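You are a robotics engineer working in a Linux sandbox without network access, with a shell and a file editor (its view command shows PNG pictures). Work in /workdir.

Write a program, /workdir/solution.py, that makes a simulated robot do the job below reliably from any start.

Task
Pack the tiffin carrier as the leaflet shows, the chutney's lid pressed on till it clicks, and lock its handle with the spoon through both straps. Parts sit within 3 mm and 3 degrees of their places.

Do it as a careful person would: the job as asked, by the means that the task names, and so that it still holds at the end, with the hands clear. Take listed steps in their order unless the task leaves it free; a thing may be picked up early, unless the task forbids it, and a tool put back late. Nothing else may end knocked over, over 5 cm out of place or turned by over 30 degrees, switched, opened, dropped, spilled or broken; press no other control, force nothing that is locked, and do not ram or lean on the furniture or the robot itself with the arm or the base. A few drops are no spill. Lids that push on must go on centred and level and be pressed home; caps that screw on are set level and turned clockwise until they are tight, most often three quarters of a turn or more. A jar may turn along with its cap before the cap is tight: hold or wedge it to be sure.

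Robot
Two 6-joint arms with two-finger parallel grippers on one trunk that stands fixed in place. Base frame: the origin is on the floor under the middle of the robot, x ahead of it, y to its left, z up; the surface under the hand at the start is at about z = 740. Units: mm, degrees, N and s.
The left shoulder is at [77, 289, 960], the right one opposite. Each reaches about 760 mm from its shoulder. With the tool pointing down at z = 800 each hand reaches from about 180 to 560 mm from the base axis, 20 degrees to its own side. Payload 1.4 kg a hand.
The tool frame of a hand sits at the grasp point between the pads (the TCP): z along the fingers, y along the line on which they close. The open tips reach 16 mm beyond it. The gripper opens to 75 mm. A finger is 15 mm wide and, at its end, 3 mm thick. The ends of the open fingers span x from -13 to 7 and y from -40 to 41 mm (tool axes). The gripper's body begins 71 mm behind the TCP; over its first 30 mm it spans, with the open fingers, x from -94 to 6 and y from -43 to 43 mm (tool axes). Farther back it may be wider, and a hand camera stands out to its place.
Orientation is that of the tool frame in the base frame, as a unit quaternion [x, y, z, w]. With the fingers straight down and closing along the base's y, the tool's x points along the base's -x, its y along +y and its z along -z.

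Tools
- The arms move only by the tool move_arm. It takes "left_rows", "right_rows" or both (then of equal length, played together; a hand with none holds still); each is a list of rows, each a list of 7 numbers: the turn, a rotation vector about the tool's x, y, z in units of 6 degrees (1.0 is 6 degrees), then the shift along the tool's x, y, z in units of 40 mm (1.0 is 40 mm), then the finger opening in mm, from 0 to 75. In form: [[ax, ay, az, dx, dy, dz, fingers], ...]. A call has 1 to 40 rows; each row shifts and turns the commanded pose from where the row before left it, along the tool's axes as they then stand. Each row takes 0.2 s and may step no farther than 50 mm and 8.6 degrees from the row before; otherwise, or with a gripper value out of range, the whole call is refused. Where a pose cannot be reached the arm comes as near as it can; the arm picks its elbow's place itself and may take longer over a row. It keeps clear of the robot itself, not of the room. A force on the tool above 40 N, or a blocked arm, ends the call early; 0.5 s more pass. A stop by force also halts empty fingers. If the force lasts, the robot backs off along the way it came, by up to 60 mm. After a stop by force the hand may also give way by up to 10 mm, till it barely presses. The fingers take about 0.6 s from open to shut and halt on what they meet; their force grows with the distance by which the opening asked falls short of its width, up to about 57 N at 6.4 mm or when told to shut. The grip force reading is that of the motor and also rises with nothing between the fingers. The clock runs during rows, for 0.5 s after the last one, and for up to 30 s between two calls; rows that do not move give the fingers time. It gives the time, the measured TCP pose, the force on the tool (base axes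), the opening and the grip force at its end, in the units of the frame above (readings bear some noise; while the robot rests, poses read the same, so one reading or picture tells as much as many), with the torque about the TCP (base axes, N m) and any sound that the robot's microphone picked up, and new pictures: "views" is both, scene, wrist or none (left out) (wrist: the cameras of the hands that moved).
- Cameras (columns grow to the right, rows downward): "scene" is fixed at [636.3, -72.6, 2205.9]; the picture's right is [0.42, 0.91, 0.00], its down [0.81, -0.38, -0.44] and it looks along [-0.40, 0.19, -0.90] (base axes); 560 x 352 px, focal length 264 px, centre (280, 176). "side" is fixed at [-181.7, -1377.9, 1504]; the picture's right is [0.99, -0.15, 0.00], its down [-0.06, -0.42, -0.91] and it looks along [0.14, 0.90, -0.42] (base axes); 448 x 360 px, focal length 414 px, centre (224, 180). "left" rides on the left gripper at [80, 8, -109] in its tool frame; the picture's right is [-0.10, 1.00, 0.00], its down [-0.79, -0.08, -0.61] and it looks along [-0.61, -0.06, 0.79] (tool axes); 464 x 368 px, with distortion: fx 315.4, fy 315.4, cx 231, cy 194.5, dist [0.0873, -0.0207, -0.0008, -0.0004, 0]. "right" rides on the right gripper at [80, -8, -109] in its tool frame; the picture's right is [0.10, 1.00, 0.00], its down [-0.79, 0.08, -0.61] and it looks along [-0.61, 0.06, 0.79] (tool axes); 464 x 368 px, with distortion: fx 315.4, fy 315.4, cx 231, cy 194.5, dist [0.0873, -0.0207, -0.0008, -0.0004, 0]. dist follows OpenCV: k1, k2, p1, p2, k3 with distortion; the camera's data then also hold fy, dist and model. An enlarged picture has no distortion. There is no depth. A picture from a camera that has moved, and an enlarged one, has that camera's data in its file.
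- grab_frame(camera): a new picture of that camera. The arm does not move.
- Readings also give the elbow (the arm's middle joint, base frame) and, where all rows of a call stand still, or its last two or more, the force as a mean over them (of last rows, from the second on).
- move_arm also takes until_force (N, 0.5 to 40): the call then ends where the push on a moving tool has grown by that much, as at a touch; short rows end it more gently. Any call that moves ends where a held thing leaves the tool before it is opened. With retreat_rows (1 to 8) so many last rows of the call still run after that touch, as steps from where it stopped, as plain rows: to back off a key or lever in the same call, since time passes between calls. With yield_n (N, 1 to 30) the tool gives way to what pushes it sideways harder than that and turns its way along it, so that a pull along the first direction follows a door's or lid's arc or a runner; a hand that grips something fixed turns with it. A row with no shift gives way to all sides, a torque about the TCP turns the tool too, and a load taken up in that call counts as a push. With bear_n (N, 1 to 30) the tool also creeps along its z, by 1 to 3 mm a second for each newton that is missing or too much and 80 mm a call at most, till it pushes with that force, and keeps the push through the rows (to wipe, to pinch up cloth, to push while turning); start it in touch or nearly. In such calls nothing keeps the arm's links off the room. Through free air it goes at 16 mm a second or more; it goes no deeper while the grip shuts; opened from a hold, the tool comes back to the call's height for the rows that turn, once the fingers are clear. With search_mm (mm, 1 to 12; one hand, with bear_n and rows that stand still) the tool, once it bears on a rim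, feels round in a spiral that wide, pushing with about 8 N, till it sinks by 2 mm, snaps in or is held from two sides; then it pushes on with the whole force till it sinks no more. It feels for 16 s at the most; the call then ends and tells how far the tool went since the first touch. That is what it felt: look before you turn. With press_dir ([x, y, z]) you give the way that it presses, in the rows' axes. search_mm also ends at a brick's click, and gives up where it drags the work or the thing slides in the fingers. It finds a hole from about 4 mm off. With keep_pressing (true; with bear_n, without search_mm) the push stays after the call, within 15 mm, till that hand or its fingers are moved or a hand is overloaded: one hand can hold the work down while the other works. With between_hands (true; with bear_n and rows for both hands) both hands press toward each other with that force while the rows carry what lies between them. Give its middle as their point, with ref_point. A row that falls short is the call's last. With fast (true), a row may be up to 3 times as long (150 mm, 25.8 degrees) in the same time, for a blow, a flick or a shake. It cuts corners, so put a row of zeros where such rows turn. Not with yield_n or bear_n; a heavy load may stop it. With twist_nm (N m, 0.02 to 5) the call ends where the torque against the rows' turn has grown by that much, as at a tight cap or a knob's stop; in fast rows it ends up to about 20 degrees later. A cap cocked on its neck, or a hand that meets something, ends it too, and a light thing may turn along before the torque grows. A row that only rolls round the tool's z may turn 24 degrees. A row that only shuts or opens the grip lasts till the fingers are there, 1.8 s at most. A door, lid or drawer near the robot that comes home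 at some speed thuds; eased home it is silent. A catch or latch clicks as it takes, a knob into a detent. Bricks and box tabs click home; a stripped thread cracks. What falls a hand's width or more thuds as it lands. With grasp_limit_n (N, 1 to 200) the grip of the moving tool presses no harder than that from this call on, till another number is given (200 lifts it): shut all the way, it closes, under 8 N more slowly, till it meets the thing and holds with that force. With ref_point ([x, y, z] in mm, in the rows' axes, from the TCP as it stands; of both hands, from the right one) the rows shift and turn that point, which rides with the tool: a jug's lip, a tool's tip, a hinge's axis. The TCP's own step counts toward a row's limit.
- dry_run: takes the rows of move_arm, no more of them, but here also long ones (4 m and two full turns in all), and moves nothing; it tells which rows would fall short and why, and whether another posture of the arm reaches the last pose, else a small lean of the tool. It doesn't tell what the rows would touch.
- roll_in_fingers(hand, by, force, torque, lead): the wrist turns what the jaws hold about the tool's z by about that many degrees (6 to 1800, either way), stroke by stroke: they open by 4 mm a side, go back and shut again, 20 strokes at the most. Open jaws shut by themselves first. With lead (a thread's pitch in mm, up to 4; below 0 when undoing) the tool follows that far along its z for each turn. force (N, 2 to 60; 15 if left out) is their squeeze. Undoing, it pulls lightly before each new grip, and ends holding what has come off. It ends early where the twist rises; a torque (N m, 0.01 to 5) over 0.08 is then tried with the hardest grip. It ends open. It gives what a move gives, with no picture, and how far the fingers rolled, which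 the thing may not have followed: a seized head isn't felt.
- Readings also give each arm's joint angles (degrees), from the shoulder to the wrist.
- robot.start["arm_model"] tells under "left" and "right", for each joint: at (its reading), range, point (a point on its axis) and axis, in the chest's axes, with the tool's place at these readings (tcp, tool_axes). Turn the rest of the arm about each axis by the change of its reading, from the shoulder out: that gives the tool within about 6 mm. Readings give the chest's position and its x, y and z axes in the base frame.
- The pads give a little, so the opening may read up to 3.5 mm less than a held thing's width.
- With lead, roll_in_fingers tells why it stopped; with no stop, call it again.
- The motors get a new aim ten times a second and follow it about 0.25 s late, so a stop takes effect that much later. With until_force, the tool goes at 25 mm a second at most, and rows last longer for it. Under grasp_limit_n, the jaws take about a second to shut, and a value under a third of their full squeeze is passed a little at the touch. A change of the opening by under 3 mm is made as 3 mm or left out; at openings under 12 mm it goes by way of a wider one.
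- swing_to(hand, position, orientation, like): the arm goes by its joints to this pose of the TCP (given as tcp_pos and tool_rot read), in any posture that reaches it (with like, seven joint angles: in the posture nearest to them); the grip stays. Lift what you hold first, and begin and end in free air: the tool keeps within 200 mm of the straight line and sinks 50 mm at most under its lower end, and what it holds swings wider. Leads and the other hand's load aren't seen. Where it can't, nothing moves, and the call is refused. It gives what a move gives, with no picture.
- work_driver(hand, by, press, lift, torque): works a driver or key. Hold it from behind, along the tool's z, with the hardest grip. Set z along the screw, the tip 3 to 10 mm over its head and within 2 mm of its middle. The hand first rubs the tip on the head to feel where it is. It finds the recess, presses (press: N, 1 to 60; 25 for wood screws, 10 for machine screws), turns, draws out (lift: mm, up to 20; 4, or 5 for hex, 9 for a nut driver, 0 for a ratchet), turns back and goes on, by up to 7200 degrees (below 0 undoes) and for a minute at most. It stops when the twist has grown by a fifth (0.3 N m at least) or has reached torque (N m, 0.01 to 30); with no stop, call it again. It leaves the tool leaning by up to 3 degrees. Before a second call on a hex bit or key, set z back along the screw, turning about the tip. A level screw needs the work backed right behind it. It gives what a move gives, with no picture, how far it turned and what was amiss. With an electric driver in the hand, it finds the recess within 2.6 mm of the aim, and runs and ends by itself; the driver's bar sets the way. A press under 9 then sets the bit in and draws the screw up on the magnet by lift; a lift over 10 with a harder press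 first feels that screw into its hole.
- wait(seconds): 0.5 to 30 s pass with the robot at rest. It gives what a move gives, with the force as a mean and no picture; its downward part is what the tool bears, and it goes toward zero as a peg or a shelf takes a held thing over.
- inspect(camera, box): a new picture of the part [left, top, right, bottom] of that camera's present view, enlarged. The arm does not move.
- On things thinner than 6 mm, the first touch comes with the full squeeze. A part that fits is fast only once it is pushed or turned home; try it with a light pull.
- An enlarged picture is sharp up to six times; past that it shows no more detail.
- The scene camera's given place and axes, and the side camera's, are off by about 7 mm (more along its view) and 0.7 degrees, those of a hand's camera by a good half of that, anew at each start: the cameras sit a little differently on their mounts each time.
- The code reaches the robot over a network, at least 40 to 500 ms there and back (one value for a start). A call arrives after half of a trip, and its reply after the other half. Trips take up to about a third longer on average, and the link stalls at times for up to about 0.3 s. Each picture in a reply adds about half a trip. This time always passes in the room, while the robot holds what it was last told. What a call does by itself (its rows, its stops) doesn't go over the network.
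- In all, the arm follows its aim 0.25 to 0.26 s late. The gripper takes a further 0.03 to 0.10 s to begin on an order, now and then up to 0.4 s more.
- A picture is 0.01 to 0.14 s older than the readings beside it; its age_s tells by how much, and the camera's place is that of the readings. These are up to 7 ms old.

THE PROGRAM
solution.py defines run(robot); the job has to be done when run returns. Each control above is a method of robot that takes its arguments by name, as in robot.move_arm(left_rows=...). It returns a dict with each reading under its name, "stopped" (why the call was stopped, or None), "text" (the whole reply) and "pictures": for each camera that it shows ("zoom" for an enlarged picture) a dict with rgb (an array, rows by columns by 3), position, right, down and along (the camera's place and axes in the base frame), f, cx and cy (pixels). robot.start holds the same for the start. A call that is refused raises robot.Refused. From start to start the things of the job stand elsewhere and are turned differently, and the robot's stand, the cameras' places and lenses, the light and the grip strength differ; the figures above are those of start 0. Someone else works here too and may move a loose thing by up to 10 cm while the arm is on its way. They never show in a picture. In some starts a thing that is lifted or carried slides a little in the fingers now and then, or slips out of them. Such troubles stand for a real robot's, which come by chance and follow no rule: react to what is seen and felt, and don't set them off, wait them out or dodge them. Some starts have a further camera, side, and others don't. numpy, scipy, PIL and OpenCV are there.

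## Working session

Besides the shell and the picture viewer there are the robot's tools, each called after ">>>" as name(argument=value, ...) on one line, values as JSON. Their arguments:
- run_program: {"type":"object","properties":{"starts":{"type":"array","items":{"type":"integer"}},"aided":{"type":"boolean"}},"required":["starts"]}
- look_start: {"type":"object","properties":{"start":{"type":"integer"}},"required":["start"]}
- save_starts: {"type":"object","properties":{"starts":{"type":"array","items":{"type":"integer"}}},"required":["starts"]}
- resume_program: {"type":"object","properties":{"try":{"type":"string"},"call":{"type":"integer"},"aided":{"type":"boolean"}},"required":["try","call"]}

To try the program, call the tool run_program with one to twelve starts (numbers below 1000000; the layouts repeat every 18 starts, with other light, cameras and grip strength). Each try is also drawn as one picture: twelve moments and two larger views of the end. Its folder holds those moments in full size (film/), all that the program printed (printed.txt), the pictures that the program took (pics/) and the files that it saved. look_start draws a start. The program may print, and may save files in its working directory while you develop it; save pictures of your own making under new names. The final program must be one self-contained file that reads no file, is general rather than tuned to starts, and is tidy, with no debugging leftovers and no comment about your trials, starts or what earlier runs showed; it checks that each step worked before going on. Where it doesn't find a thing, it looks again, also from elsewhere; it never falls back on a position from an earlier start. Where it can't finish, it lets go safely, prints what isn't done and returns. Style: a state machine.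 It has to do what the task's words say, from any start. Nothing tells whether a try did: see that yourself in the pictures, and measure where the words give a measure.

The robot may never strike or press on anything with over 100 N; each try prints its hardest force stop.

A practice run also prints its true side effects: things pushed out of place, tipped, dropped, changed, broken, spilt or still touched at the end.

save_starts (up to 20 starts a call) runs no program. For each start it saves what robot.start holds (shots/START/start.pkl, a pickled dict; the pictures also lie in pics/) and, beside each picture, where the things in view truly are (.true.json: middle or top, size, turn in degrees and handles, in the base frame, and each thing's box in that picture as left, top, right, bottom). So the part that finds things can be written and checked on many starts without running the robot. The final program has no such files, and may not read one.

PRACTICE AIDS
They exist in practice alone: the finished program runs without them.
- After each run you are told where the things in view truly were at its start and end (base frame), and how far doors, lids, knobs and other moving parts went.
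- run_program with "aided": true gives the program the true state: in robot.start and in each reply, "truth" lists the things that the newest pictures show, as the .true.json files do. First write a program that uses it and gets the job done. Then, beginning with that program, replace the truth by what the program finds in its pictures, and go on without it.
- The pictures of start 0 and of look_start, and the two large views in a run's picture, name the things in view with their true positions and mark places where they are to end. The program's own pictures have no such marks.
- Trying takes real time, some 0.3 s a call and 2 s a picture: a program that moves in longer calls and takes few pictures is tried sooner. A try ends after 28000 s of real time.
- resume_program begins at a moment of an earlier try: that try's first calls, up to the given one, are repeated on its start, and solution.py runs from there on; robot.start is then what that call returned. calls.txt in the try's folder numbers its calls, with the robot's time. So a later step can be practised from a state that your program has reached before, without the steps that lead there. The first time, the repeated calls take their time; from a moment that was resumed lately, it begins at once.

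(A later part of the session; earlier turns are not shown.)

```bash
cd /workdir; cat src/c_arm.py src/d_view.py
```

```text
# ----------------------------------------------------------------------------------------------
# Arms
# ----------------------------------------------------------------------------------------------

JOINTS = [0, 1, 3, 4, 5, 6]                                  # the third reading is no real joint
FRICTION_LAG = np.array([0.3, 0.5, 0.4, 0.35, 0.33, 0.33])   # degrees that a joint trails its aim
GEAR_PLAY = np.array([0.16, 0.03, 0.015, 0.02, 0.05, 0.04])  # degrees that a link trails its motor
DROOP = np.array([0, 0, 0, 0.09, 0.06, 0.01])                # degrees of play that weight takes up
FLEX = np.array([0, 0.04, 0.055, 0.25, 0.66, 0.48])          # degrees per N m behind the motor
MOST_BASE_ERROR = 8.0                                        # degrees that it amounts to in a joint
STIFFNESS = np.array([1.4, 1.4, 1.4, 0.175, 0.175, 0.175])   # N m per degree of the motors' springs
MOST_STRAIN = np.array([0.4, 0.6, 0.6, 0.5, 0.5, 0.5])       # degrees that it adds to get its way in touch
JOINT_JITTER = 0.13                                          # scatter of one small move, degrees
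LINK_MASSES = (1.47, 0.98, 0.47, 0.4, 0.65)


class Chain:
    """Kinematics of one arm: base swivel, three parallel hinges, wrist swivel and roll."""

    def __init__(self, model, chest):
        self.zero = np.array(model["at"])[JOINTS]
        self.limits = np.array(model["range"])[JOINTS]
        self.points = np.array(model["point"])[JOINTS] + chest
        self.axes = unit(np.array(model["axis"])[JOINTS])
        rot = Rotation.from_matrix(np.transpose(model["tool_axes"])).as_matrix()
        self.tool = pose(rot, np.array(model["tcp"]) + chest)
        square = np.array([0.0, 0, 90, 90, 90, 0])
        self.tool, self.points, self.axes = self.frames(square)
        self.zero = square

    def frames(self, q):
        """Tool pose, and a point and the axis of each joint."""
        m, points, axes = np.broadcast_to(np.eye(4), q.shape[:-1] + (4, 4)), [], []
        for i, (point, axis) in enumerate(zip(self.points, self.axes)):
            points.append(transform(m, point))
            axes.append(m[..., :3, :3] @ axis)
            rot = turn(axis, q[..., i] - self.zero[i])
            m = m @ pose(rot, point - rot @ point)
        return m @ self.tool, np.stack(points, -2), np.stack(axes, -2)

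    def forward(self, q):
        return self.frames(q)[0]

    def jacobian(self, q, point):
        """Shift of a point on the hand, and the hand's turn, per degree of each joint."""
        _, points, axes = self.frames(q)
        return np.swapaxes(np.concatenate([np.radians(np.cross(axes, point - points)), axes], -1), -1, -2)

    def backward(self, tool):
        """Joint angles with the elbow up; nan where the arm is too short."""
        base, shoulder, elbow, hinge, swivel, roll = self.points
        centre = np.array([roll[0], roll[1], swivel[2]])
        wrist = transform(tool, transform(inverse(self.tool), centre))
        azimuth = heading_of(wrist - base)
        rot = turn(EZ, -azimuth) @ tool[..., :3, :3] @ self.tool[:3, :3].T
        lean = np.arctan2(rot[..., 0, 2], rot[..., 2, 2])
        side = -np.degrees(np.arcsin(np.clip(rot[..., 1, 2], -1, 1)))
        spin = np.degrees(np.arctan2(rot[..., 1, 0], rot[..., 1, 1]))
        drop = hinge[2] - centre[2]
        out = length((wrist - base)[..., :2]) + drop * np.sin(lean) - (shoulder[0] - base[0])
        up = wrist[..., 2] + drop * np.cos(lean) - shoulder[2]
        upper, fore, span = length(elbow - shoulder), length(hinge - elbow), np.hypot(out, up)
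        with np.errstate(invalid="ignore"):
            lift = np.arctan2(out, up) - np.arccos((upper**2 + span**2 - fore**2) / (2 * upper * span))
            bend = np.arccos((span**2 - upper**2 - fore**2) / (2 * upper * fore))
        bend = bend - np.arctan2(*(hinge - elbow)[[0, 2]])
        angles = [azimuth * np.sign(self.axes[0, 2]), np.degrees(lift), np.degrees(bend),
                  np.degrees(lean - lift - bend), side * np.sign(self.axes[4, 0]),
                  spin * np.sign(self.axes[5, 2])]
        return self.zero + np.stack(angles, -1)

    def margin(self, q):
        """Degrees left to the nearest joint limit or to a nearly straight elbow."""
        room = np.minimum(q - self.limits[:, 0], self.limits[:, 1] - q).min(-1)
        return np.nan_to_num(np.minimum(room, (q[..., 2] - 32) / 2), nan=-99)

    def weight_torques(self, q):
        tool, points, axes = self.frames(q)
        middles = (points[..., 1:3, :] + points[..., 2:4, :]) / 2
        hand = transform(tool, [-35, 0, -100])
        centres = [middles[..., 0, :], middles[..., 1, :], points[..., 4, :], points[..., 5, :], hand]
        torques = np.zeros(q.shape)
        for link, (mass, centre) in enumerate(zip(LINK_MASSES, centres), 2):
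            lever = np.cross(axes, centre[..., None, :] - points)[..., 2] / 1000
            torques[..., :link] -= 9.81 * mass * lever[..., :link]
        return torques


class Arm:
    """One arm. Its poses are true ones: the calibration is applied to the motors' readings."""

    def __init__(self, robot, side):
        self.robot, self.side = robot, side
        self.sign = 1 if side == "left" else -1
        model = robot.start["arm_model"][side]
        self.chain = Chain(model, np.round(robot.start["chest position"]))
        self.q = np.array(model["at"])[JOINTS]
        self.read_mount = inverse(self.chain.forward(self.q)) @ camera_pose(robot.start["pictures"][side])
        self.mount = self.read_mount.copy()
        self.offsets, self.base_error, self.flex = np.zeros(6), np.zeros(6), FLEX.copy()
        self.play, self.levelling = np.zeros(6), np.eye(4)
        self.aim, self.lag = self.q.copy(), FRICTION_LAG.copy()
        self.doubt = np.tile(np.diag([0.3, 0.08]) ** 2, (6, 1, 1))
        self.opening, self.way_back = 75.0, []
        self.learned, self.learning_bound = np.zeros(6), np.inf
        self.held, self.grasp = None, None
        self.read(robot.start)
        self.first_view = View(self, robot.start["pictures"][side])

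    # Readings

    def read(self, reply):
        """Takes in a reply; the rounded joint angles are sharpened with the tool's pose."""
        q = np.array(reply[self.side + "_joint angles"])[JOINTS]
        rot = Rotation.from_quat(reply[self.side + "_tool_rot"]).as_matrix()
        tool = pose(rot, reply[self.side + "_tcp_pos"])
        weights = np.array([0.3, 0.3, 0.3, 0.6, 0.6, 0.6])
        jac = self.chain.jacobian(q, tool[:3, 3]) * weights[:, None]
        miss = twist_between(self.chain.forward(q), tool) * weights
        q = q + np.linalg.solve(jac.T @ jac + np.eye(6), jac.T @ miss)
        self.play = np.clip(self.play - (q - self.q), -GEAR_PLAY, GEAR_PLAY)
        self.q = q
        self.width = reply[self.side + "_gripper_width"]
        self.force = np.array(reply[self.side + "_force"])
        self.reply = reply

    def link_angles(self, q, play=0.0):
        """The true angles behind the motors' readings."""
        torques = self.chain.weight_torques(q)
        base = np.linalg.solve(self.chain.jacobian(q, self.chain.points[0]), self.base_error)
        base /= np.maximum(1, np.abs(base).max(-1, keepdims=True) / MOST_BASE_ERROR)
        return q + self.offsets + base + self.flex * torques + DROOP * np.tanh(torques / 0.02) + play

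    def pose_at(self, q, play=0.0):
        return self.levelling @ self.chain.forward(self.link_angles(q, play))

    @property
    def pose(self):
        return self.pose_at(self.q, self.play)

    def joints_for(self, tool, rounds=5):
        links = self.chain.backward(inverse(self.levelling) @ tool)
        q = links - self.offsets
        for _ in range(rounds):
            q = q + links - self.link_angles(q)
        return q

    # Motion

    def send(self, aims, **options):
        """Plays joint aims as rows of move_arm."""
        tools = self.chain.forward(np.vstack([self.aim, aims]))
        steps = inverse(tools[:-1]) @ tools[1:]
        rows = np.c_[to_rotvec(steps[:, :3, :3]) / 6, steps[:, :3, 3] / 40,
                     np.full(len(steps), self.opening)]
        for first in range(0, len(rows), 40):
            chunk = {self.side + "_rows": rows[first:first + 40].tolist()}
            self.read(self.robot.move_arm(**chunk, **options))
            if self.reply["stopped"] or "out of reach" in self.reply["text"]:
                self.aim = self.q.copy()
                self.doubt[:, 0, 0] += 0.5**2
                raise Setback("the %s arm was stopped: %s" % (self.side, self.reply["stopped"] or "out of reach"))
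        self.aim = aims[-1].copy()

    def follow(self, path):
        """Moves through joint angles, aiming ahead of each moving joint by its friction lag."""
        start = self.q
        moves = np.diff(np.vstack([start, path]), axis=0)
        ways = np.sign(moves) * (np.abs(moves).sum(0) > 0.03)
        aims = np.clip(path + ways * self.lag, *(self.chain.limits + [1, -1]).T)
        aims = in_rows(self.chain, np.vstack([self.aim, aims]))
        self.send(np.vstack([aims, aims[-1] + 0.003, aims[-1]]))
        self.learn_friction(path[-1], ways[-1], self.q - start)
        trail = -GEAR_PLAY * ways[-1]
        self.play = np.where(np.abs(moves[-1]) > 2 * GEAR_PLAY, trail, self.play)

    def learn_friction(self, goal, ways, moved):
        """Kalman update, joint by joint, of where the motor pulls to and how far it lags."""
        self.doubt[:, 0, 0] += 0.03**2 + min(0.3, 0.01 * np.abs(moved).max()) ** 2
        self.doubt[:, 1, 1] += 0.01**2
        learned = self.learned.copy()
        for j in np.flatnonzero(ways):
            surprise = self.q[j] - (self.aim[j] - ways[j] * self.lag[j])
            if abs(moved[j]) < 0.04:
                surprise -= 0.08 * ways[j]
            h = np.array([1, -ways[j]])
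            gain = self.doubt[j] @ h / (h @ self.doubt[j] @ h + JOINT_JITTER**2)
            self.doubt[j] -= np.outer(gain, h @ self.doubt[j])
            learned[j] += gain[0] * surprise
            if abs(surprise) < 0.5:
                self.lag[j] = np.clip(self.lag[j] + gain[1] * surprise, 0.15, 0.8)
        learned = np.clip(learned, -self.learning_bound, self.learning_bound)
        self.aim, self.learned = self.aim + learned - self.learned, learned

    @contextmanager
    def yielding(self):
        """Within this, the arm does not strain against what it touches, so that chamfers can guide it."""
        self.learned, self.learning_bound = np.zeros(6), MOST_STRAIN
        try:
            yield
        finally:
            self.learning_bound = np.inf

    def correction(self, goal, point, turn_weight):
        """The joint step toward a goal that moves only those joints which are worth their jitter."""
        ref = pose(at=point)
        now = self.pose @ ref
        weights = np.r_[1, 1, 1, np.full(3, turn_weight)]
        miss = twist_between(now, goal @ ref) * weights
        links = self.link_angles(self.q)
        gearing = (self.link_angles(self.q + np.eye(6)) - links).T
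        jac = self.chain.jacobian(links, now[:3, 3]) @ gearing * weights[:, None]
        best, step = np.inf, np.zeros(6)
        for used in map(np.array, itertools.product([False, True], repeat=6)):
            if used.any():
                part = np.linalg.lstsq(jac[:, used], miss, rcond=None)[0]
                cost = np.sum((miss - jac[:, used] @ part) ** 2) + np.sum((JOINT_JITTER * jac[:, used]) ** 2)
                if cost < best:
                    best, step = cost, np.zeros(6)
                    step[used] = part
        return step + np.where(step != 0, self.play + GEAR_PLAY * np.sign(step), 0)

    def settle(self, goal, within=0.7, point=(0, 0, 0), turn_weight=1.5, tries=14):
        """Brings a point of the hand to its goal by small corrections; returns what is left."""
        ref = pose(at=point)
        for attempt in range(tries + 1):
            miss = twist_between(self.pose @ ref, goal @ ref)
            left = max(length(miss[:3]), 0.6 * turn_weight * length(miss[3:]))
            if left < within * (1 + 0.04 * attempt) or attempt == tries:
                return left
            self.follow((self.q + self.correction(goal, point, turn_weight))[None])

    def glide(self, goal, step=15.0):
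        """Moves the hand along a straight line."""
        start = self.pose
        twist = twist_between(start, goal)
        count = int(max(length(twist[:3]) / step, length(twist[3:]) / 4)) + 1
        path = self.joints_for(nudged(start, np.linspace(0, 1, count + 1)[1:, None] * twist))
        if self.chain.margin(path).min() < -4:
            raise Setback("the %s arm cannot reach there" % self.side)
        travel = path[-1] - self.q - self.play
        still = np.abs(path - self.q - self.play).max(0) < 0.12
        self.follow(np.where(still, self.q, path + GEAR_PLAY * np.sign(travel)))

    def creep(self, goal, stride, within, point=(0, 0, 0)):
        """Moves a point of the hand along a straight line, correcting it after each stride."""
        start = self.pose
        twist = twist_between(start, goal)
        for share in np.linspace(0, 1, int(length(twist[:3]) / stride) + 2)[1:]:
            self.glide(nudged(start, share * twist), step=6)
            left = self.settle(nudged(start, share * twist), within, point)
        return left

    def swing(self, *postures, step=5.0):
        """Moves along straight lines in joint space."""
        self.follow(joint_path([self.q, *postures], step)[1:])

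    def bear(self, rest, point, force):
        """From joint angles at which a point of the hand touches something, winds up the joints'
        springs so that the point pushes with a force."""
        jac = self.chain.jacobian(self.link_angles(rest), transform(self.pose_at(rest), point))
        aim = rest + np.degrees(jac[:3]).T @ force / 1000 / STIFFNESS
        self.send(in_rows(self.chain, np.linspace(self.aim, aim, 6)[[0, 1, 2, 3, 4, 5, 5, 5]]))

    def fingers(self, opening, force=200):
        self.opening = float(np.clip(opening, 0, 75))
        for _ in range(3):
            with suppress(Setback):
                self.send(np.tile(self.aim, (5, 1)), grasp_limit_n=force)
                break
        self.doubt[:, 0, 0] += 0.15**2

    # Camera

    def look(self):
        return View(self, self.robot.grab_frame(camera=self.side)["pictures"][self.side])

    def look_at(self, points):
        """An enlarged picture of some points, with at most four pixels to the millimetre."""
        first, size = self.first_view, np.array(self.first_view.rgb.shape[1::-1])
        local = transform(inverse(self.pose @ self.mount), points)
        pixels = np.clip(first.project(transform(first.pose, local)), 0, size)
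        share = max(((np.ptp(pixels, axis=0) + 44) / size).max(), first.focal / (4 * length(local).mean()))
        half = size * np.clip(share, 0.18, 1) / 2
        middle = np.clip((pixels.min(0) + pixels.max(0)) / 2, half, size - half)
        box = np.rint([*(middle - half), *(middle + half)]).astype(int).tolist()
        return View(self, self.robot.inspect(camera=self.side, box=box)["pictures"]["zoom"])


def joint_path(postures, step):
    parts = [np.asarray(postures[0], float)[None]]
    for a, b in itertools.pairwise(np.asarray(postures, float)):
        parts.append(np.linspace(a, b, int(np.abs(b - a).max() / step) + 2)[1:])
    return np.vstack(parts)


def in_rows(chain, aims):
    """Subdivides joint aims so that no step is too long for a row. The first aim is left out."""
    tools = chain.forward(aims)
    steps = inverse(tools[:-1]) @ tools[1:]
    counts = np.maximum(length(steps[:, :3, 3]) / 42, length(to_rotvec(steps[:, :3, :3])) / 7.5)
    return np.vstack([np.linspace(a, b, int(n) + 2)[1:] for a, b, n in zip(aims, aims[1:], counts)])


# ----------------------------------------------------------------------------------------------
# Pictures
# ----------------------------------------------------------------------------------------------

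def camera_pose(picture):
    axes = np.array([picture["right"], picture["down"], picture["along"]]).T
    return pose(Rotation.from_matrix(axes).as_matrix(), picture["position"])


class View:
    """A picture from a hand camera with the state of the arm that took it."""

    def __init__(self, arm, picture):
        self.arm, self.rgb = arm, np.ascontiguousarray(picture["rgb"], np.uint8)
        self.focal = picture["f"]
        self.centre = np.array([picture["cx"], picture["cy"]]) - 0.5
        self.lens = np.array(picture.get("dist", np.zeros(5)), float)
        self.q = arm.chain.backward(camera_pose(picture) @ inverse(arm.read_mount))
        self.play, self.width = arm.play.copy(), arm.width
        self.place()

    def place(self, slack=0.0):
        self.hand = self.arm.pose_at(self.q, self.play + slack)
        self.pose = self.hand @ self.arm.mount

    @cached_property
    def free(self):
        return past_hand(self, int(2 + self.focal / 130)).astype(np.float32)

    @cached_property
    def smooth(self):
        return cv2.GaussianBlur(self.rgb.astype(np.float32), (0, 0), 0.7)

    @cached_property
    def grain(self):
        """The edge strength that noise alone gives."""
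        strips = cv2.blur(self.smooth, (1, 7))
        return max(0.8, np.percentile(length(strips[:, 2:] - strips[:, :-2]), 35))

    def tints(self, pixels):
        """Logarithms of red over green, blue over green, and green, all relative to the table's."""
        red, green, blue = np.moveaxis(np.log((sample(self.smooth, pixels) + 1) / self.arm.table_colour), -1, 0)
        return np.stack([red - green, blue - green, green], -1)

    def project(self, points):
        """Pixels of points; far outside the picture for those behind or beside the camera."""
        local = transform(inverse(self.pose), points)
        flat = np.clip(local[..., :2] / np.maximum(local[..., 2:], 1e-3), -1.25, 1.25)
        x, y = flat[..., 0], flat[..., 1]
        k1, k2, p1, p2, _ = self.lens
        r2 = x * x + y * y
        grow = 1 + k1 * r2 + k2 * r2 * r2 + 2 * p1 * y + 2 * p2 * x
        return self.focal * np.stack([x * grow + p2 * r2, y * grow + p1 * r2], -1) + self.centre

    def flatten(self, pixels):
        """Undistorted picture coordinates, as seen at unit depth."""
        flat = (np.reshape(pixels, (-1, 1, 2)) - self.centre) / self.focal
        return cv2.undistortPoints(flat, np.eye(3), self.lens)[:, 0]

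    def rays(self, pixels):
        flat = self.flatten(pixels)
        return unit(np.c_[flat, np.ones(len(flat))]) @ self.pose[:3, :3].T

    def on_level(self, pixels, z):
        rays, eye = self.rays(pixels), self.pose[:3, 3]
        return eye + rays * ((z - eye[2]) / np.minimum(rays[:, 2:], -1e-3))

    def shows(self, pixels, border=2):
        size = np.array(self.rgb.shape[1::-1])
        return np.all((pixels >= border) & (pixels <= size - 1 - border), axis=-1) & (sample(self.free, pixels) > 0.99)


def sample(image, pixels):
    """Bilinear samples of an image at an array of pixels."""
    flat = pixels.reshape(-1, 2).astype(np.float32)
    padded = np.resize(flat, (len(flat) // 1024 + 1, 1024, 2))
    values = cv2.remap(image, padded, None, cv2.INTER_LINEAR, borderMode=cv2.BORDER_REPLICATE)
    return values.reshape((-1,) + image.shape[2:])[:len(flat)].reshape(pixels.shape[:-1] + image.shape[2:])


def nearest_point(eyes, rays):
    """The point nearest to some rays, and how well they fix it."""
    across = np.eye(3) - rays[:, :, None] * rays[:, None, :]
    total = across.sum(0) + 1e-9 * np.eye(3)
    return np.linalg.solve(total, np.einsum("nij,nj->i", across, eyes)), np.linalg.eigvalsh(total)[0]
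```

```bash
cd /workdir; cat src/e_fit.py src/f_calibrate.py src/g_find.py
```

```text
def past_hand(view, margin):
    """Mask of the pixels that the camera's own hand does not cover."""
    mask = np.ones(view.rgb.shape[:2], np.uint8)
    solids = [finger[i:i + 2] for finger in finger_corners(view.width) for i in range(len(FINGER) - 1)]
    for corners in solids + [grid([-94, 9], [-64, 64], [-63, -90])]:
        pixels = view.project(transform(view.hand, corners.reshape(-1, 3)))
        cv2.fillConvexPoly(mask, cv2.convexHull(np.int32(pixels)), 0)
    return cv2.erode(mask, np.ones((2 * margin + 1,) * 2, np.uint8)) > 0


# ----------------------------------------------------------------------------------------------
# Fitting outlines to pictures
# ----------------------------------------------------------------------------------------------

class EdgeProfiles:
    """Edge strength across each visible point of a thing's outline, in some views.

    The unknowns are the thing's shift and turn in some axes and its size, in units of their spread."""

    def __init__(self, shape, at, views, spread, axes, others, reach):
        rows, self.outline = [], []
        for view in views:
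            eye = view.pose[:3, 3]
            points, tangents = shape.outline(transform(inverse(at), eye))
            points, tangents = transform(at, points), tangents @ at[:3, :3].T
            pixels = view.project(points)
            seen = view.shows(pixels, 4)
            seen[seen] = in_sight([Thing(shape, at), *others], points[seen], eye)
            self.outline.append(len(points))
            points, tangents, pixels = points[seen], tangents[seen], pixels[seen]
            ways = unit(view.project(points + 0.1 * tangents) - pixels)
            normals = ways[:, ::-1] * [1, -1]
            by_shift = np.stack([np.sum((view.project(points + 0.1 * e) - pixels) * normals, 1) * 10
                                 for e in np.eye(3)], 1)
            by_turn = np.radians(np.cross(points - axes[:3, 3], by_shift))
            motion = np.c_[by_shift @ axes[:3, :3], by_turn @ axes[:3, :3]] * spread
            growth = np.sum((points - transform(at, shape.middle)) * by_shift, 1) * (0.008 if shape.soft else 0.001)
            rows.append((view, pixels, ways, normals, np.c_[motion, growth]))
        self.motion = np.vstack([row[-1] for row in rows])
        self.half = int(np.clip(reach * length(self.motion).max(initial=0), 0, 110)) + 8
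        across, beside = np.arange(-self.half - 1, self.half + 2), np.arange(-3, 4, 1.5)
        strengths = []
        for view, pixels, ways, normals, _ in rows:
            spots = pixels[:, None] + normals[:, None] * across[:, None]
            colours = np.mean([sample(view.smooth, spots + s * ways[:, None]) for s in beside], axis=0)
            usable = view.shows(spots)
            strengths.append(length(colours[:, 2:] - colours[:, :-2]) * usable[:, 1:-1] / view.grain)
        slope = np.vstack(strengths)
        before, after = np.roll(slope, 1, 1), np.roll(slope, -1, 1)
        self.peaks = np.where((slope > before) & (slope >= after), slope**2 / (slope**2 + 25), 0)
        self.peaks *= (slope > 2.2) * (0.6 + 0.4 * slope / (slope + 15))
        bend = np.minimum(before + after - 2 * slope, -1e-6)
        self.offsets = across[1:-1] + np.clip((before - after) / (2 * bend), -0.5, 0.5)

    def search(self, rng):
        """The unknowns that bring most points near edges, by narrowing down random guesses."""
        guesses, blur = rng.uniform(-2, 2, (2500, 7)), np.inf
        starts = np.arange(len(self.peaks)) * self.peaks.shape[1] + self.half
        for _ in range(9):
            moves = guesses @ self.motion.T
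            blur = np.clip(0.16 * np.median(moves.std(0)), 0.8, blur)
            field = ndimage.gaussian_filter1d(ndimage.maximum_filter1d(self.peaks, 2 * int(blur) + 1), blur)
            scores = field.ravel()[starts + np.clip(np.rint(moves), -self.half, self.half).astype(int)].mean(1)
            best = guesses[np.argsort(-scores * (1 - 0.004 * np.sum(guesses**2, 1)))[:40]]
            parents, first, second = best[rng.integers(0, 40, (3, 700))]
            guesses = np.r_[best, parents + 0.45 * (first - second)]
        return best[0]

    def nearest(self, values, tolerance):
        """For each point its miss of the best edge close by, and that edge's worth."""
        misses = self.offsets - (self.motion @ values)[:, None]
        worth = self.peaks * np.exp(-0.5 * (misses / tolerance) ** 2)
        index = np.arange(len(worth)), worth.argmax(1)
        return misses[index], worth[index]

    def refine(self, values, prior, tolerances):
        for tolerance in tolerances:
            misses, worth = self.nearest(values, tolerance)
            weighted = self.motion.T * worth * min(1, 60 / len(worth))
            self.normal = weighted @ self.motion + np.eye(7)
            values = values + np.linalg.solve(self.normal, weighted @ misses + prior - values)
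        return values


class Fit:
    """A shape's pose in some views, sought within twice the spread (mm and degrees) of a guess.

    support is the share of its visible outline that lies on edges, and doubt is the pose's spread."""

    def __init__(self, shape, guess, views, spread, others=(), axes=None):
        spread = np.maximum(spread, 1e-3)
        axes = pose(at=transform(guess, shape.middle)) if axes is None else axes
        self.pose, self.support, self.doubt, self.seen = guess, 0.0, spread, 0.0
        total, rng = np.zeros(7), np.random.default_rng(0)
        for reach in (3, 0, 0):
            edges = EdgeProfiles(shape, self.pose, views, spread, axes, others, reach)
            self.seen = len(edges.peaks) / np.mean(edges.outline)
            if len(edges.peaks) < 12:
                self.support = 0.0
                return
            values = edges.refine(edges.search(rng) if reach else np.zeros(7), -total, (2, 2, 1.5, 1.5, 1.2, 1.2))
            total[:6] += values[:6]
            twist = values[:6] * spread
            self.pose = axes @ nudged(np.eye(4), twist) @ inverse(axes) @ self.pose
            axes = axes @ shift(*twist[:3])
            self.support = np.mean(edges.nearest(values, 1.2)[1] > 0.12)
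            self.doubt = spread * np.sqrt(np.diag(np.linalg.inv(edges.normal)))[:6]


# ----------------------------------------------------------------------------------------------
# Calibration: the arms' joint errors from features that many pictures share
# ----------------------------------------------------------------------------------------------

def feature_tracks(views):
    """Lists of (view number, picture coordinates), one list for each feature of the room."""
    sift = cv2.SIFT_create(900, contrastThreshold=0.02, enable_precise_upscale=True)
    spots, codes = [], []
    for view in views:
        grey = cv2.cvtColor(view.rgb, cv2.COLOR_RGB2GRAY)
        keys, code = sift.detectAndCompute(grey, past_hand(view, 7).astype(np.uint8))
        spots.append(view.flatten([k.pt for k in keys]) if keys else np.zeros((0, 2)))
        codes.append(np.sqrt(code / code.sum(1, keepdims=True)) if keys else np.zeros((0, 128)))
    links = []
    for i, j in itertools.combinations(range(len(views)), 2):
        unlike = 1 - codes[i] @ codes[j].T
        if min(unlike.shape) < 12:
            continue
        own, other = np.arange(len(unlike)), unlike.argmin(1)
        best, second = np.partition(unlike, 1, axis=1)[:, :2].T
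        own = own[(unlike.argmin(0)[other] == own) & (best < 0.55 * second)]
        if len(own) < 12:
            continue
        _, agree = cv2.findEssentialMat(spots[i][own], spots[j][other[own]], np.eye(3), cv2.RANSAC,
                                        0.99, 0.8 / views[i].focal, 200)
        if agree is not None and agree.sum() >= 10 and agree.mean() > 0.5:
            links += [(best[a], (i, a), (j, other[a])) for a in own[agree.ravel() > 0]]
    track_of = {}
    for _, a, b in sorted(links):
        first, second = (track_of.setdefault(key, dict([key])) for key in (a, b))
        if not first.keys() & second.keys():
            first.update(second)
            track_of.update((key, first) for key in second.items())
    tracks = {id(track): track for track in track_of.values() if len(track) >= 3}
    return [[(i, spots[i][k]) for i, k in track.items()] for track in tracks.values()]


class Calibration:
    """Bundle adjustment of each arm's joint offsets, base error, flex and camera mount."""

    ARM_SPREAD = np.r_[1, 1, 1, 4, 4, 4, 20, 10, 10, 1, 1, 1, 0.25 * FLEX + 1e-3, [4] * 3, [0.4] * 3]
    VIEW_SPREAD = np.array([0.05, 0.02, 0.02, 0.03, 0.04, 0.04])

    def __init__(self, arms, views):
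        self.arms, self.views = arms, views
        self.mounts = [arm.mount for arm in arms]
        self.own = [[i for i, view in enumerate(views) if view.arm is arm] for arm in arms]
        self.spread = np.r_[np.tile(self.ARM_SPREAD, len(arms)), np.tile(self.VIEW_SPREAD, len(views))]
        self.values = np.zeros(len(self.spread))
        self.apply()
        points, seen = [], []
        for track in feature_tracks(views):
            cameras = np.array([views[i].pose for i, _ in track])
            rays = unit(np.array([camera[:3, :3] @ np.r_[flat, 1] for camera, (_, flat) in zip(cameras, track)]))
            point, firmness = nearest_point(cameras[:, :3, 3], rays)
            if firmness > 0.04 and transform(inverse(cameras), point)[:, 2].min() > 80:
                seen += [(i, len(points), *flat) for i, flat in track]
                points.append(point)
        if len(points) < 60:
            raise Setback("the pictures share too few features to calibrate the arms")
        seen = np.array(seen)
        self.points, self.flat = np.array(points), seen[:, 2:]
        self.view_index, self.point_index = seen[:, :2].T.astype(int)

    def arm_poses(self, number, values, slack):
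        """Sets an arm's errors. Gives its cameras, and how far its readings are off near the table,
        where they are right on average: that ties the calibration to the robot's base frame."""
        arm, views = self.arms[number], [self.views[i] for i in self.own[number]]
        arm.offsets, arm.base_error, arm.flex = values[:6], values[6:12], FLEX + values[12:18]
        arm.mount = nudged(np.eye(4), values[18:]) @ self.mounts[number]
        links = arm.link_angles(np.array([v.q for v in views]), np.array([v.play for v in views]) + slack)
        spots = grid([270, 420], arm.sign * np.array([100, 250, 400]), [TABLE_Z + 60])
        off = arm.pose_at(arm.chain.backward(pose(FINGERS_DOWN, spots)))[:, :3, 3] - spots
        return arm.chain.forward(links) @ arm.mount, (off / [8, 8, 2]).ravel()

    def apply(self):
        """Takes on the present values and notes how cameras and base frame move with each."""
        size = len(self.ARM_SPREAD)
        per_arm, per_view = np.split(self.values.copy(), [size * len(self.arms)])
        self.motion = np.zeros((len(self.views), 6, len(self.values)))
        self.normal, self.slope = np.diag(self.spread**-2.0), self.values / self.spread**2
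        for number, (values, own) in enumerate(zip(per_arm.reshape(-1, size), self.own)):
            slack, span = per_view.reshape(-1, 6)[own], slice(size * number, size * (number + 1))
            varied = [self.arm_poses(number, values + 1e-3 * e, slack) for e in np.eye(size)]
            cameras, off = self.arm_poses(number, values, slack)
            self.motion[own, :, span] = 1e3 * np.stack([twist_between(cameras, c) for c, _ in varied], -1)
            tie = 1e3 * np.array([o - off for _, o in varied])
            self.normal[span, span] += tie @ tie.T
            self.slope[span] += tie @ off
            for i, view_slack in zip(own, slack):
                view, first = self.views[i], len(per_arm) + 6 * i
                view.place(view_slack)
                links = view.arm.link_angles(view.q)
                self.motion[i, :, first:first + 6] = view.arm.chain.jacobian(links, view.pose[:3, 3])

    def step(self, tolerance):
        """One robust Gauss-Newton step; returns the misses in pixels before it."""
        vi, pi = self.view_index, self.point_index
        cameras = np.array([view.pose for view in self.views])[vi]
        to_camera, ray = np.swapaxes(cameras[:, :3, :3], 1, 2), self.points[pi] - cameras[:, :3, 3]
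        local = np.einsum("nij,nj->ni", to_camera, ray)
        depth, focal = np.maximum(local[:, 2:], 20), self.views[0].focal
        miss = focal * (local[:, :2] / depth - self.flat)
        weight = (local[:, 2] > 20) / (0.5 * tolerance * (1 + (length(miss) / tolerance) ** 2 / 2))
        by_point = to_camera[:, :2] - (local[:, :2] / depth)[:, :, None] * to_camera[:, 2:]
        by_point *= (focal * weight[:, None] / depth)[:, :, None]
        by_camera = np.concatenate([-by_point, np.radians(by_point @ skew(ray))], 2)

        def summed(index, count, a, b):
            total = np.zeros((count, a.shape[2], b.shape[2]))
            np.add.at(total, index, np.swapaxes(a, 1, 2) @ b)
            return total

        n, m, rest = len(self.views), len(self.points), (miss * weight[:, None])[:, :, None]
        point_inverse = np.linalg.inv(summed(pi, m, by_point, by_point) + 1e-6 * np.eye(3))
        point_slope = summed(pi, m, by_point, rest)
        cross = summed(pi * n + vi, m * n, by_camera, by_point).reshape(m, 6 * n, 3)
        carried = cross @ point_inverse
        normal = -np.tensordot(carried, cross, ([0, 2], [0, 2])).reshape(n, 6, n, 6)
        normal[np.arange(n), :, np.arange(n)] += summed(vi, n, by_camera, by_camera)
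        slope = summed(vi, n, by_camera, rest).ravel() - (carried @ point_slope).sum(0).ravel()
        motion = self.motion.reshape(6 * n, -1)
        change = -np.linalg.solve(motion.T @ normal.reshape(6 * n, -1) @ motion + self.normal,
                                  motion.T @ slope + self.slope)
        self.points -= (point_inverse @ (point_slope + ((motion @ change) @ cross)[:, :, None]))[:, :, 0]
        self.values += change
        self.apply()
        return length(miss)

    def solve(self):
        for tolerance in (60, 40, 30, 20, 10, 10, 5, 5, 3, 2, 1.5, 1, 1, 0.7, 0.7, 0.7):
            misses = self.step(tolerance)
        if np.median(misses) > 0.8:
            raise Setback("the arms' calibration does not fit the pictures")
        return np.median(misses)


# ----------------------------------------------------------------------------------------------
# Finding things: patches of the right colour and size seen from above, then their outlines
# ----------------------------------------------------------------------------------------------

TABLE_TINT = (0, 0, -0.1), (0.09, 0.09, 0.35)
STEEL = (0.16, 0.05, 0.7), (0.09, 0.09, 0.45)
# For each shape: its tint with that tint's spread, and the height on it at which it shows.
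COLOURS = {
    FRAME: (*STEEL, 3), TIN: (*STEEL, 47), LID: (*STEEL, 17), SPOON: (*STEEL, 2),
    HANDLE: ((0.12, 0.07, -0.55), (0.1, 0.1, 0.25), 38), REST: ((0.5, -0.3, -0.3), (0.15, 0.25, 0.45), 3),
    PADDU: ((0.64, -0.52, -0.4), (0.15, 0.22, 0.4), 13), IDLI: ((0.18, 0.04, 0.73), (0.08, 0.08, 0.28), 10),
    LADDU: ((0.41, -1.25, 0.33), (0.15, 0.55, 0.35), 15), CUP: ((-0.12, -0.88, 0.29), (0.08, 0.25, 0.3), 25),
    CAP: ((-0.65, -0.43, 0.46), (0.24, 0.14, 0.3), 11)}
ROUND = (TIN, LID, CUP, CAP, PADDU, IDLI, LADDU)
WHOLE_TABLE = np.array([[150, -560], [860, 720]])
CELL = 3.0


def table_colour(views):
    spots = grid(np.arange(250, 650, 10), np.arange(-300, 500, 10), [TABLE_Z])
    pixels = [view.project(spots) for view in views]
    return np.median(np.vstack([sample(view.smooth, p[view.shows(p)]) for view, p in zip(views, pixels)]), axis=0)


def likeness(colour, views, spots):
    """How well what is seen at some spots agrees with a colour, from 0 to 1."""
    tint, spread = colour[:2]
    total, count = np.zeros(len(spots)), np.full(len(spots), 1e-3)
    for view in views:
        steepness = unit(view.pose[:3, 3] - spots)[:, 2]
        index = np.flatnonzero(steepness > 0.5)
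        pixels = view.project(spots[index])
        seen = view.shows(pixels)
        index, weight = index[seen], steepness[index[seen]] ** 4
        total[index] += weight * np.exp(-0.5 * np.sum(((view.tints(pixels[seen]) - tint) / spread) ** 2, 1))
        count[index] += weight
    return total / count


def patches(shape, views, area, z):
    """Poses at which a shape would cover a patch of its colour, with their scores."""
    xs, ys = (np.arange(low, high, CELL) for low, high in np.transpose(area))
    height = COLOURS[shape][2]
    field = likeness(COLOURS[shape], views, grid(xs, ys, [z + height])).reshape(len(xs), -1).astype(np.float32)
    steps = CELL * np.arange(-int(shape.radius / CELL) - 4, int(shape.radius / CELL) + 5)
    cells, disc = grid(steps, steps, [height]), shape in ROUND or shape is FRAME
    yaws, scores = [0] if disc else np.arange(0, 360 if shape is SPOON else 180, 3), []
    for yaw in yaws:
        gaps = length(cells[:, :2]) - shape.radius if disc else shape.distance(cells @ turn(EZ, yaw))
        inside, beside = gaps < 0.5, (gaps > 2) & (gaps < 10)
        kernel = (inside / inside.sum() - beside / beside.sum()).reshape(len(steps), -1)
        scores.append(cv2.filter2D(field, -1, kernel, borderType=cv2.BORDER_CONSTANT))
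    best, turns = np.max(scores, 0), np.argmax(scores, 0)
    peaks = np.argwhere((best == ndimage.maximum_filter(best, 13)) & (best > 0.12))
    return [(best[i, j], upright([xs[i], ys[j], z], yaws[turns[i, j]])) for i, j in peaks]


def best_views(views, thing, count):
    points = transform(thing.pose, thing.shape.skin[::5])
    worth = [view.shows(view.project(points)).mean() ** 2 * unit(view.pose[:3, 3] - thing.middle)[2]
             / length(view.pose[:3, 3] - thing.middle) for view in views]
    return [views[i] for i in np.argsort(worth)[::-1][:count]]


def likely_poses(shape, views, others, area, levels=()):
    """The patches that none of the other things accounts for, the best first."""
    levels = [TABLE_Z + 2, *levels] + [TABLE_Z + 15] * (shape is SPOON)
    free = [(score, guess) for z in levels for score, guess in patches(shape, views, area, z)
            if not any(overlap(Thing(shape, guess), thing) for thing in others)]
    return sorted(free, key=lambda patch: -patch[0])


def find(shape, views, others, count=1, area=WHOLE_TABLE, near=None, levels=()):
    """Up to so many things of a shape that are none of the others, and not far from a place."""
    rated = []
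    for score, guess in likely_poses(shape, views, others, area, levels)[:count + 3]:
        chosen = best_views(views, Thing(shape, guess), 6)
        spread = [3, 3, 2.5, 0, 0, 0 if shape in ROUND else 2]
        if shape is FRAME:
            guess = with_straps(Fit(FRAME_FOOT, guess, chosen, spread).pose, chosen)
        fit = Fit(shape, guess, chosen, spread, others)
        far = 0 if near is None else np.clip((length(fit.pose[:3, 3] - near) - 480) / 150, 0, 0.4)
        merit = fit.support + score - far
        if fit.support > 0.75 and fit.seen > 0.4 and merit > 1.17:
            rated.append((merit + fit.support, Thing(shape, fit.pose)))
    things = []
    for _, thing in sorted(rated, key=lambda item: -item[0]):
        if not any(overlap(thing, other) for other in things):
            things.append(thing)
    return things[:count]


def overlap(thing, other):
    fits_in = other.shape in (TIN, LID, FRAME) and thing.shape.radius < 30
    if fits_in or {thing.shape, other.shape} == {SPOON, REST}:
        return False
    return min(other.distance(thing.pose[:3, 3]), thing.distance(other.pose[:3, 3])) < 8


def with_straps(foot, views):
    """The pose of the frame, given that of its round foot: turned so that its straps lie on edges."""
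    def on_edges(at):
        return EdgeProfiles(STRAP_EDGES, at, views, np.zeros(6), at, (), 0).nearest(np.zeros(7), 2.5)[1].sum()

    return max((foot @ upright([0, 0, 0], yaw) for yaw in range(0, 180, 2)), key=on_edges)


def find_carrier(rim_height, views, others, area):
    """The pose of the frame, from the ring of edges that the uppermost rim on it makes."""
    xs, ys = (np.arange(low, high, 1.5) for low, high in np.transpose(area))
    spots, field = grid(xs, ys, [TABLE_Z + rim_height]), 0
    for view in views:
        slope = np.sqrt(sum(np.sum(d**2, -1) for d in np.gradient(view.smooth, axis=(0, 1)))) / view.grain
        field += sample(np.float32(slope**2 / (slope**2 + 9)), view.project(spots)) * view.shows(view.project(spots))
    ring = np.float32(np.abs(1.5 * np.hypot(*np.ogrid[-45:46, -45:46]) - 59) < 2)
    scores = cv2.filter2D(np.float32(field).reshape(len(xs), -1), -1, ring - ring.mean(), borderType=cv2.BORDER_CONSTANT)
    peaks = np.flatnonzero(scores == ndimage.maximum_filter(scores, 13))
    for x, y, _ in spots[peaks[np.argsort(-scores.flat[peaks])[:8]]]:
        stack = Thing(Shape("stack", rings=[(0, 58, 0, rim_height)]), shift(x, y, TABLE_Z))
        if not any(overlap(stack, other) for other in others):
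            fit = Fit(FRAME, with_straps(stack.pose, views), views, [2, 2, 1, 0, 0, 2], [stack, *others])
            if fit.support > 0.75 and fit.seen > 0.3:
                return fit.pose
    return None


def levelling(things):
    """The small correction of the calibrated frame that puts the things' feet on the table."""
    feet = np.array([thing.pose[:3, 3] for thing in things if not thing.shape.soft and thing.shape is not SPOON])
    middle = feet.mean(0)
    spots = feet[:, :2] - middle[:2]
    slope = np.linalg.solve(spots.T @ spots + 60**2 * np.eye(2), spots.T @ feet[:, 2])
    return pose(from_rotvec(np.degrees([-slope[1], slope[0], 0])), [*middle[:2], TABLE_Z]) @ shift(*-middle)


def find_leaflet(points, rng):
    """The leaflet's stand, from the features that lie in a plane leaning away from the robot."""
    points = points[np.all((points > [500, -600, TABLE_Z + 5]) & (points < [1200, 600, 1100]), axis=1)]
    a, b, c = points[rng.integers(0, len(points), (3, 300))]
    normals = unit(np.cross(b - a, c - a))
    inside = np.abs(np.einsum("nij,nj->ni", points - a[:, None], normals)) < 3
    sheet = points[inside[np.argmax(inside.sum(1) * (np.abs(normals[:, 0]) > 0.3))]]
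    normal = np.linalg.svd(sheet - sheet.mean(0), full_matrices=False)[2][2]
    normal = normal * np.sign(normal[2])
    across = unit(np.cross(EZ, normal))
    at = pose(np.c_[across, np.cross(normal, across), normal], sheet.mean(0))
    low, high = np.percentile(transform(inverse(at), sheet), [0.5, 99.5], axis=0)
    return Thing(Shape("leaflet", boxes=[[low - [35, 80, 60], high + [35, 35, 0]]]), at)


def bare_spots(views, things):
    """Spots of the table where nothing but known things stands, with the radius that is flat there."""
    xs, ys = (np.arange(low, high, 5) for low, high in WHOLE_TABLE.T)
    spots = grid(xs, ys, [TABLE_Z])
    steel = [thing for thing in things if thing.shape in (TIN, LID, HANDLE, CUP, CAP)]
    bare = (likeness(TABLE_TINT, views, spots) > 0.4) | (gap_to(steel, spots, 20) < 15)
    bare = ndimage.median_filter(bare.reshape(len(xs), -1), 3)
    radii = 5 * ndimage.distance_transform_edt(np.pad(bare, 1))[1:-1, 1:-1]
    return spots.reshape(len(xs), -1, 3)[::4, ::4].reshape(-1, 3), radii[::4, ::4].ravel()
```

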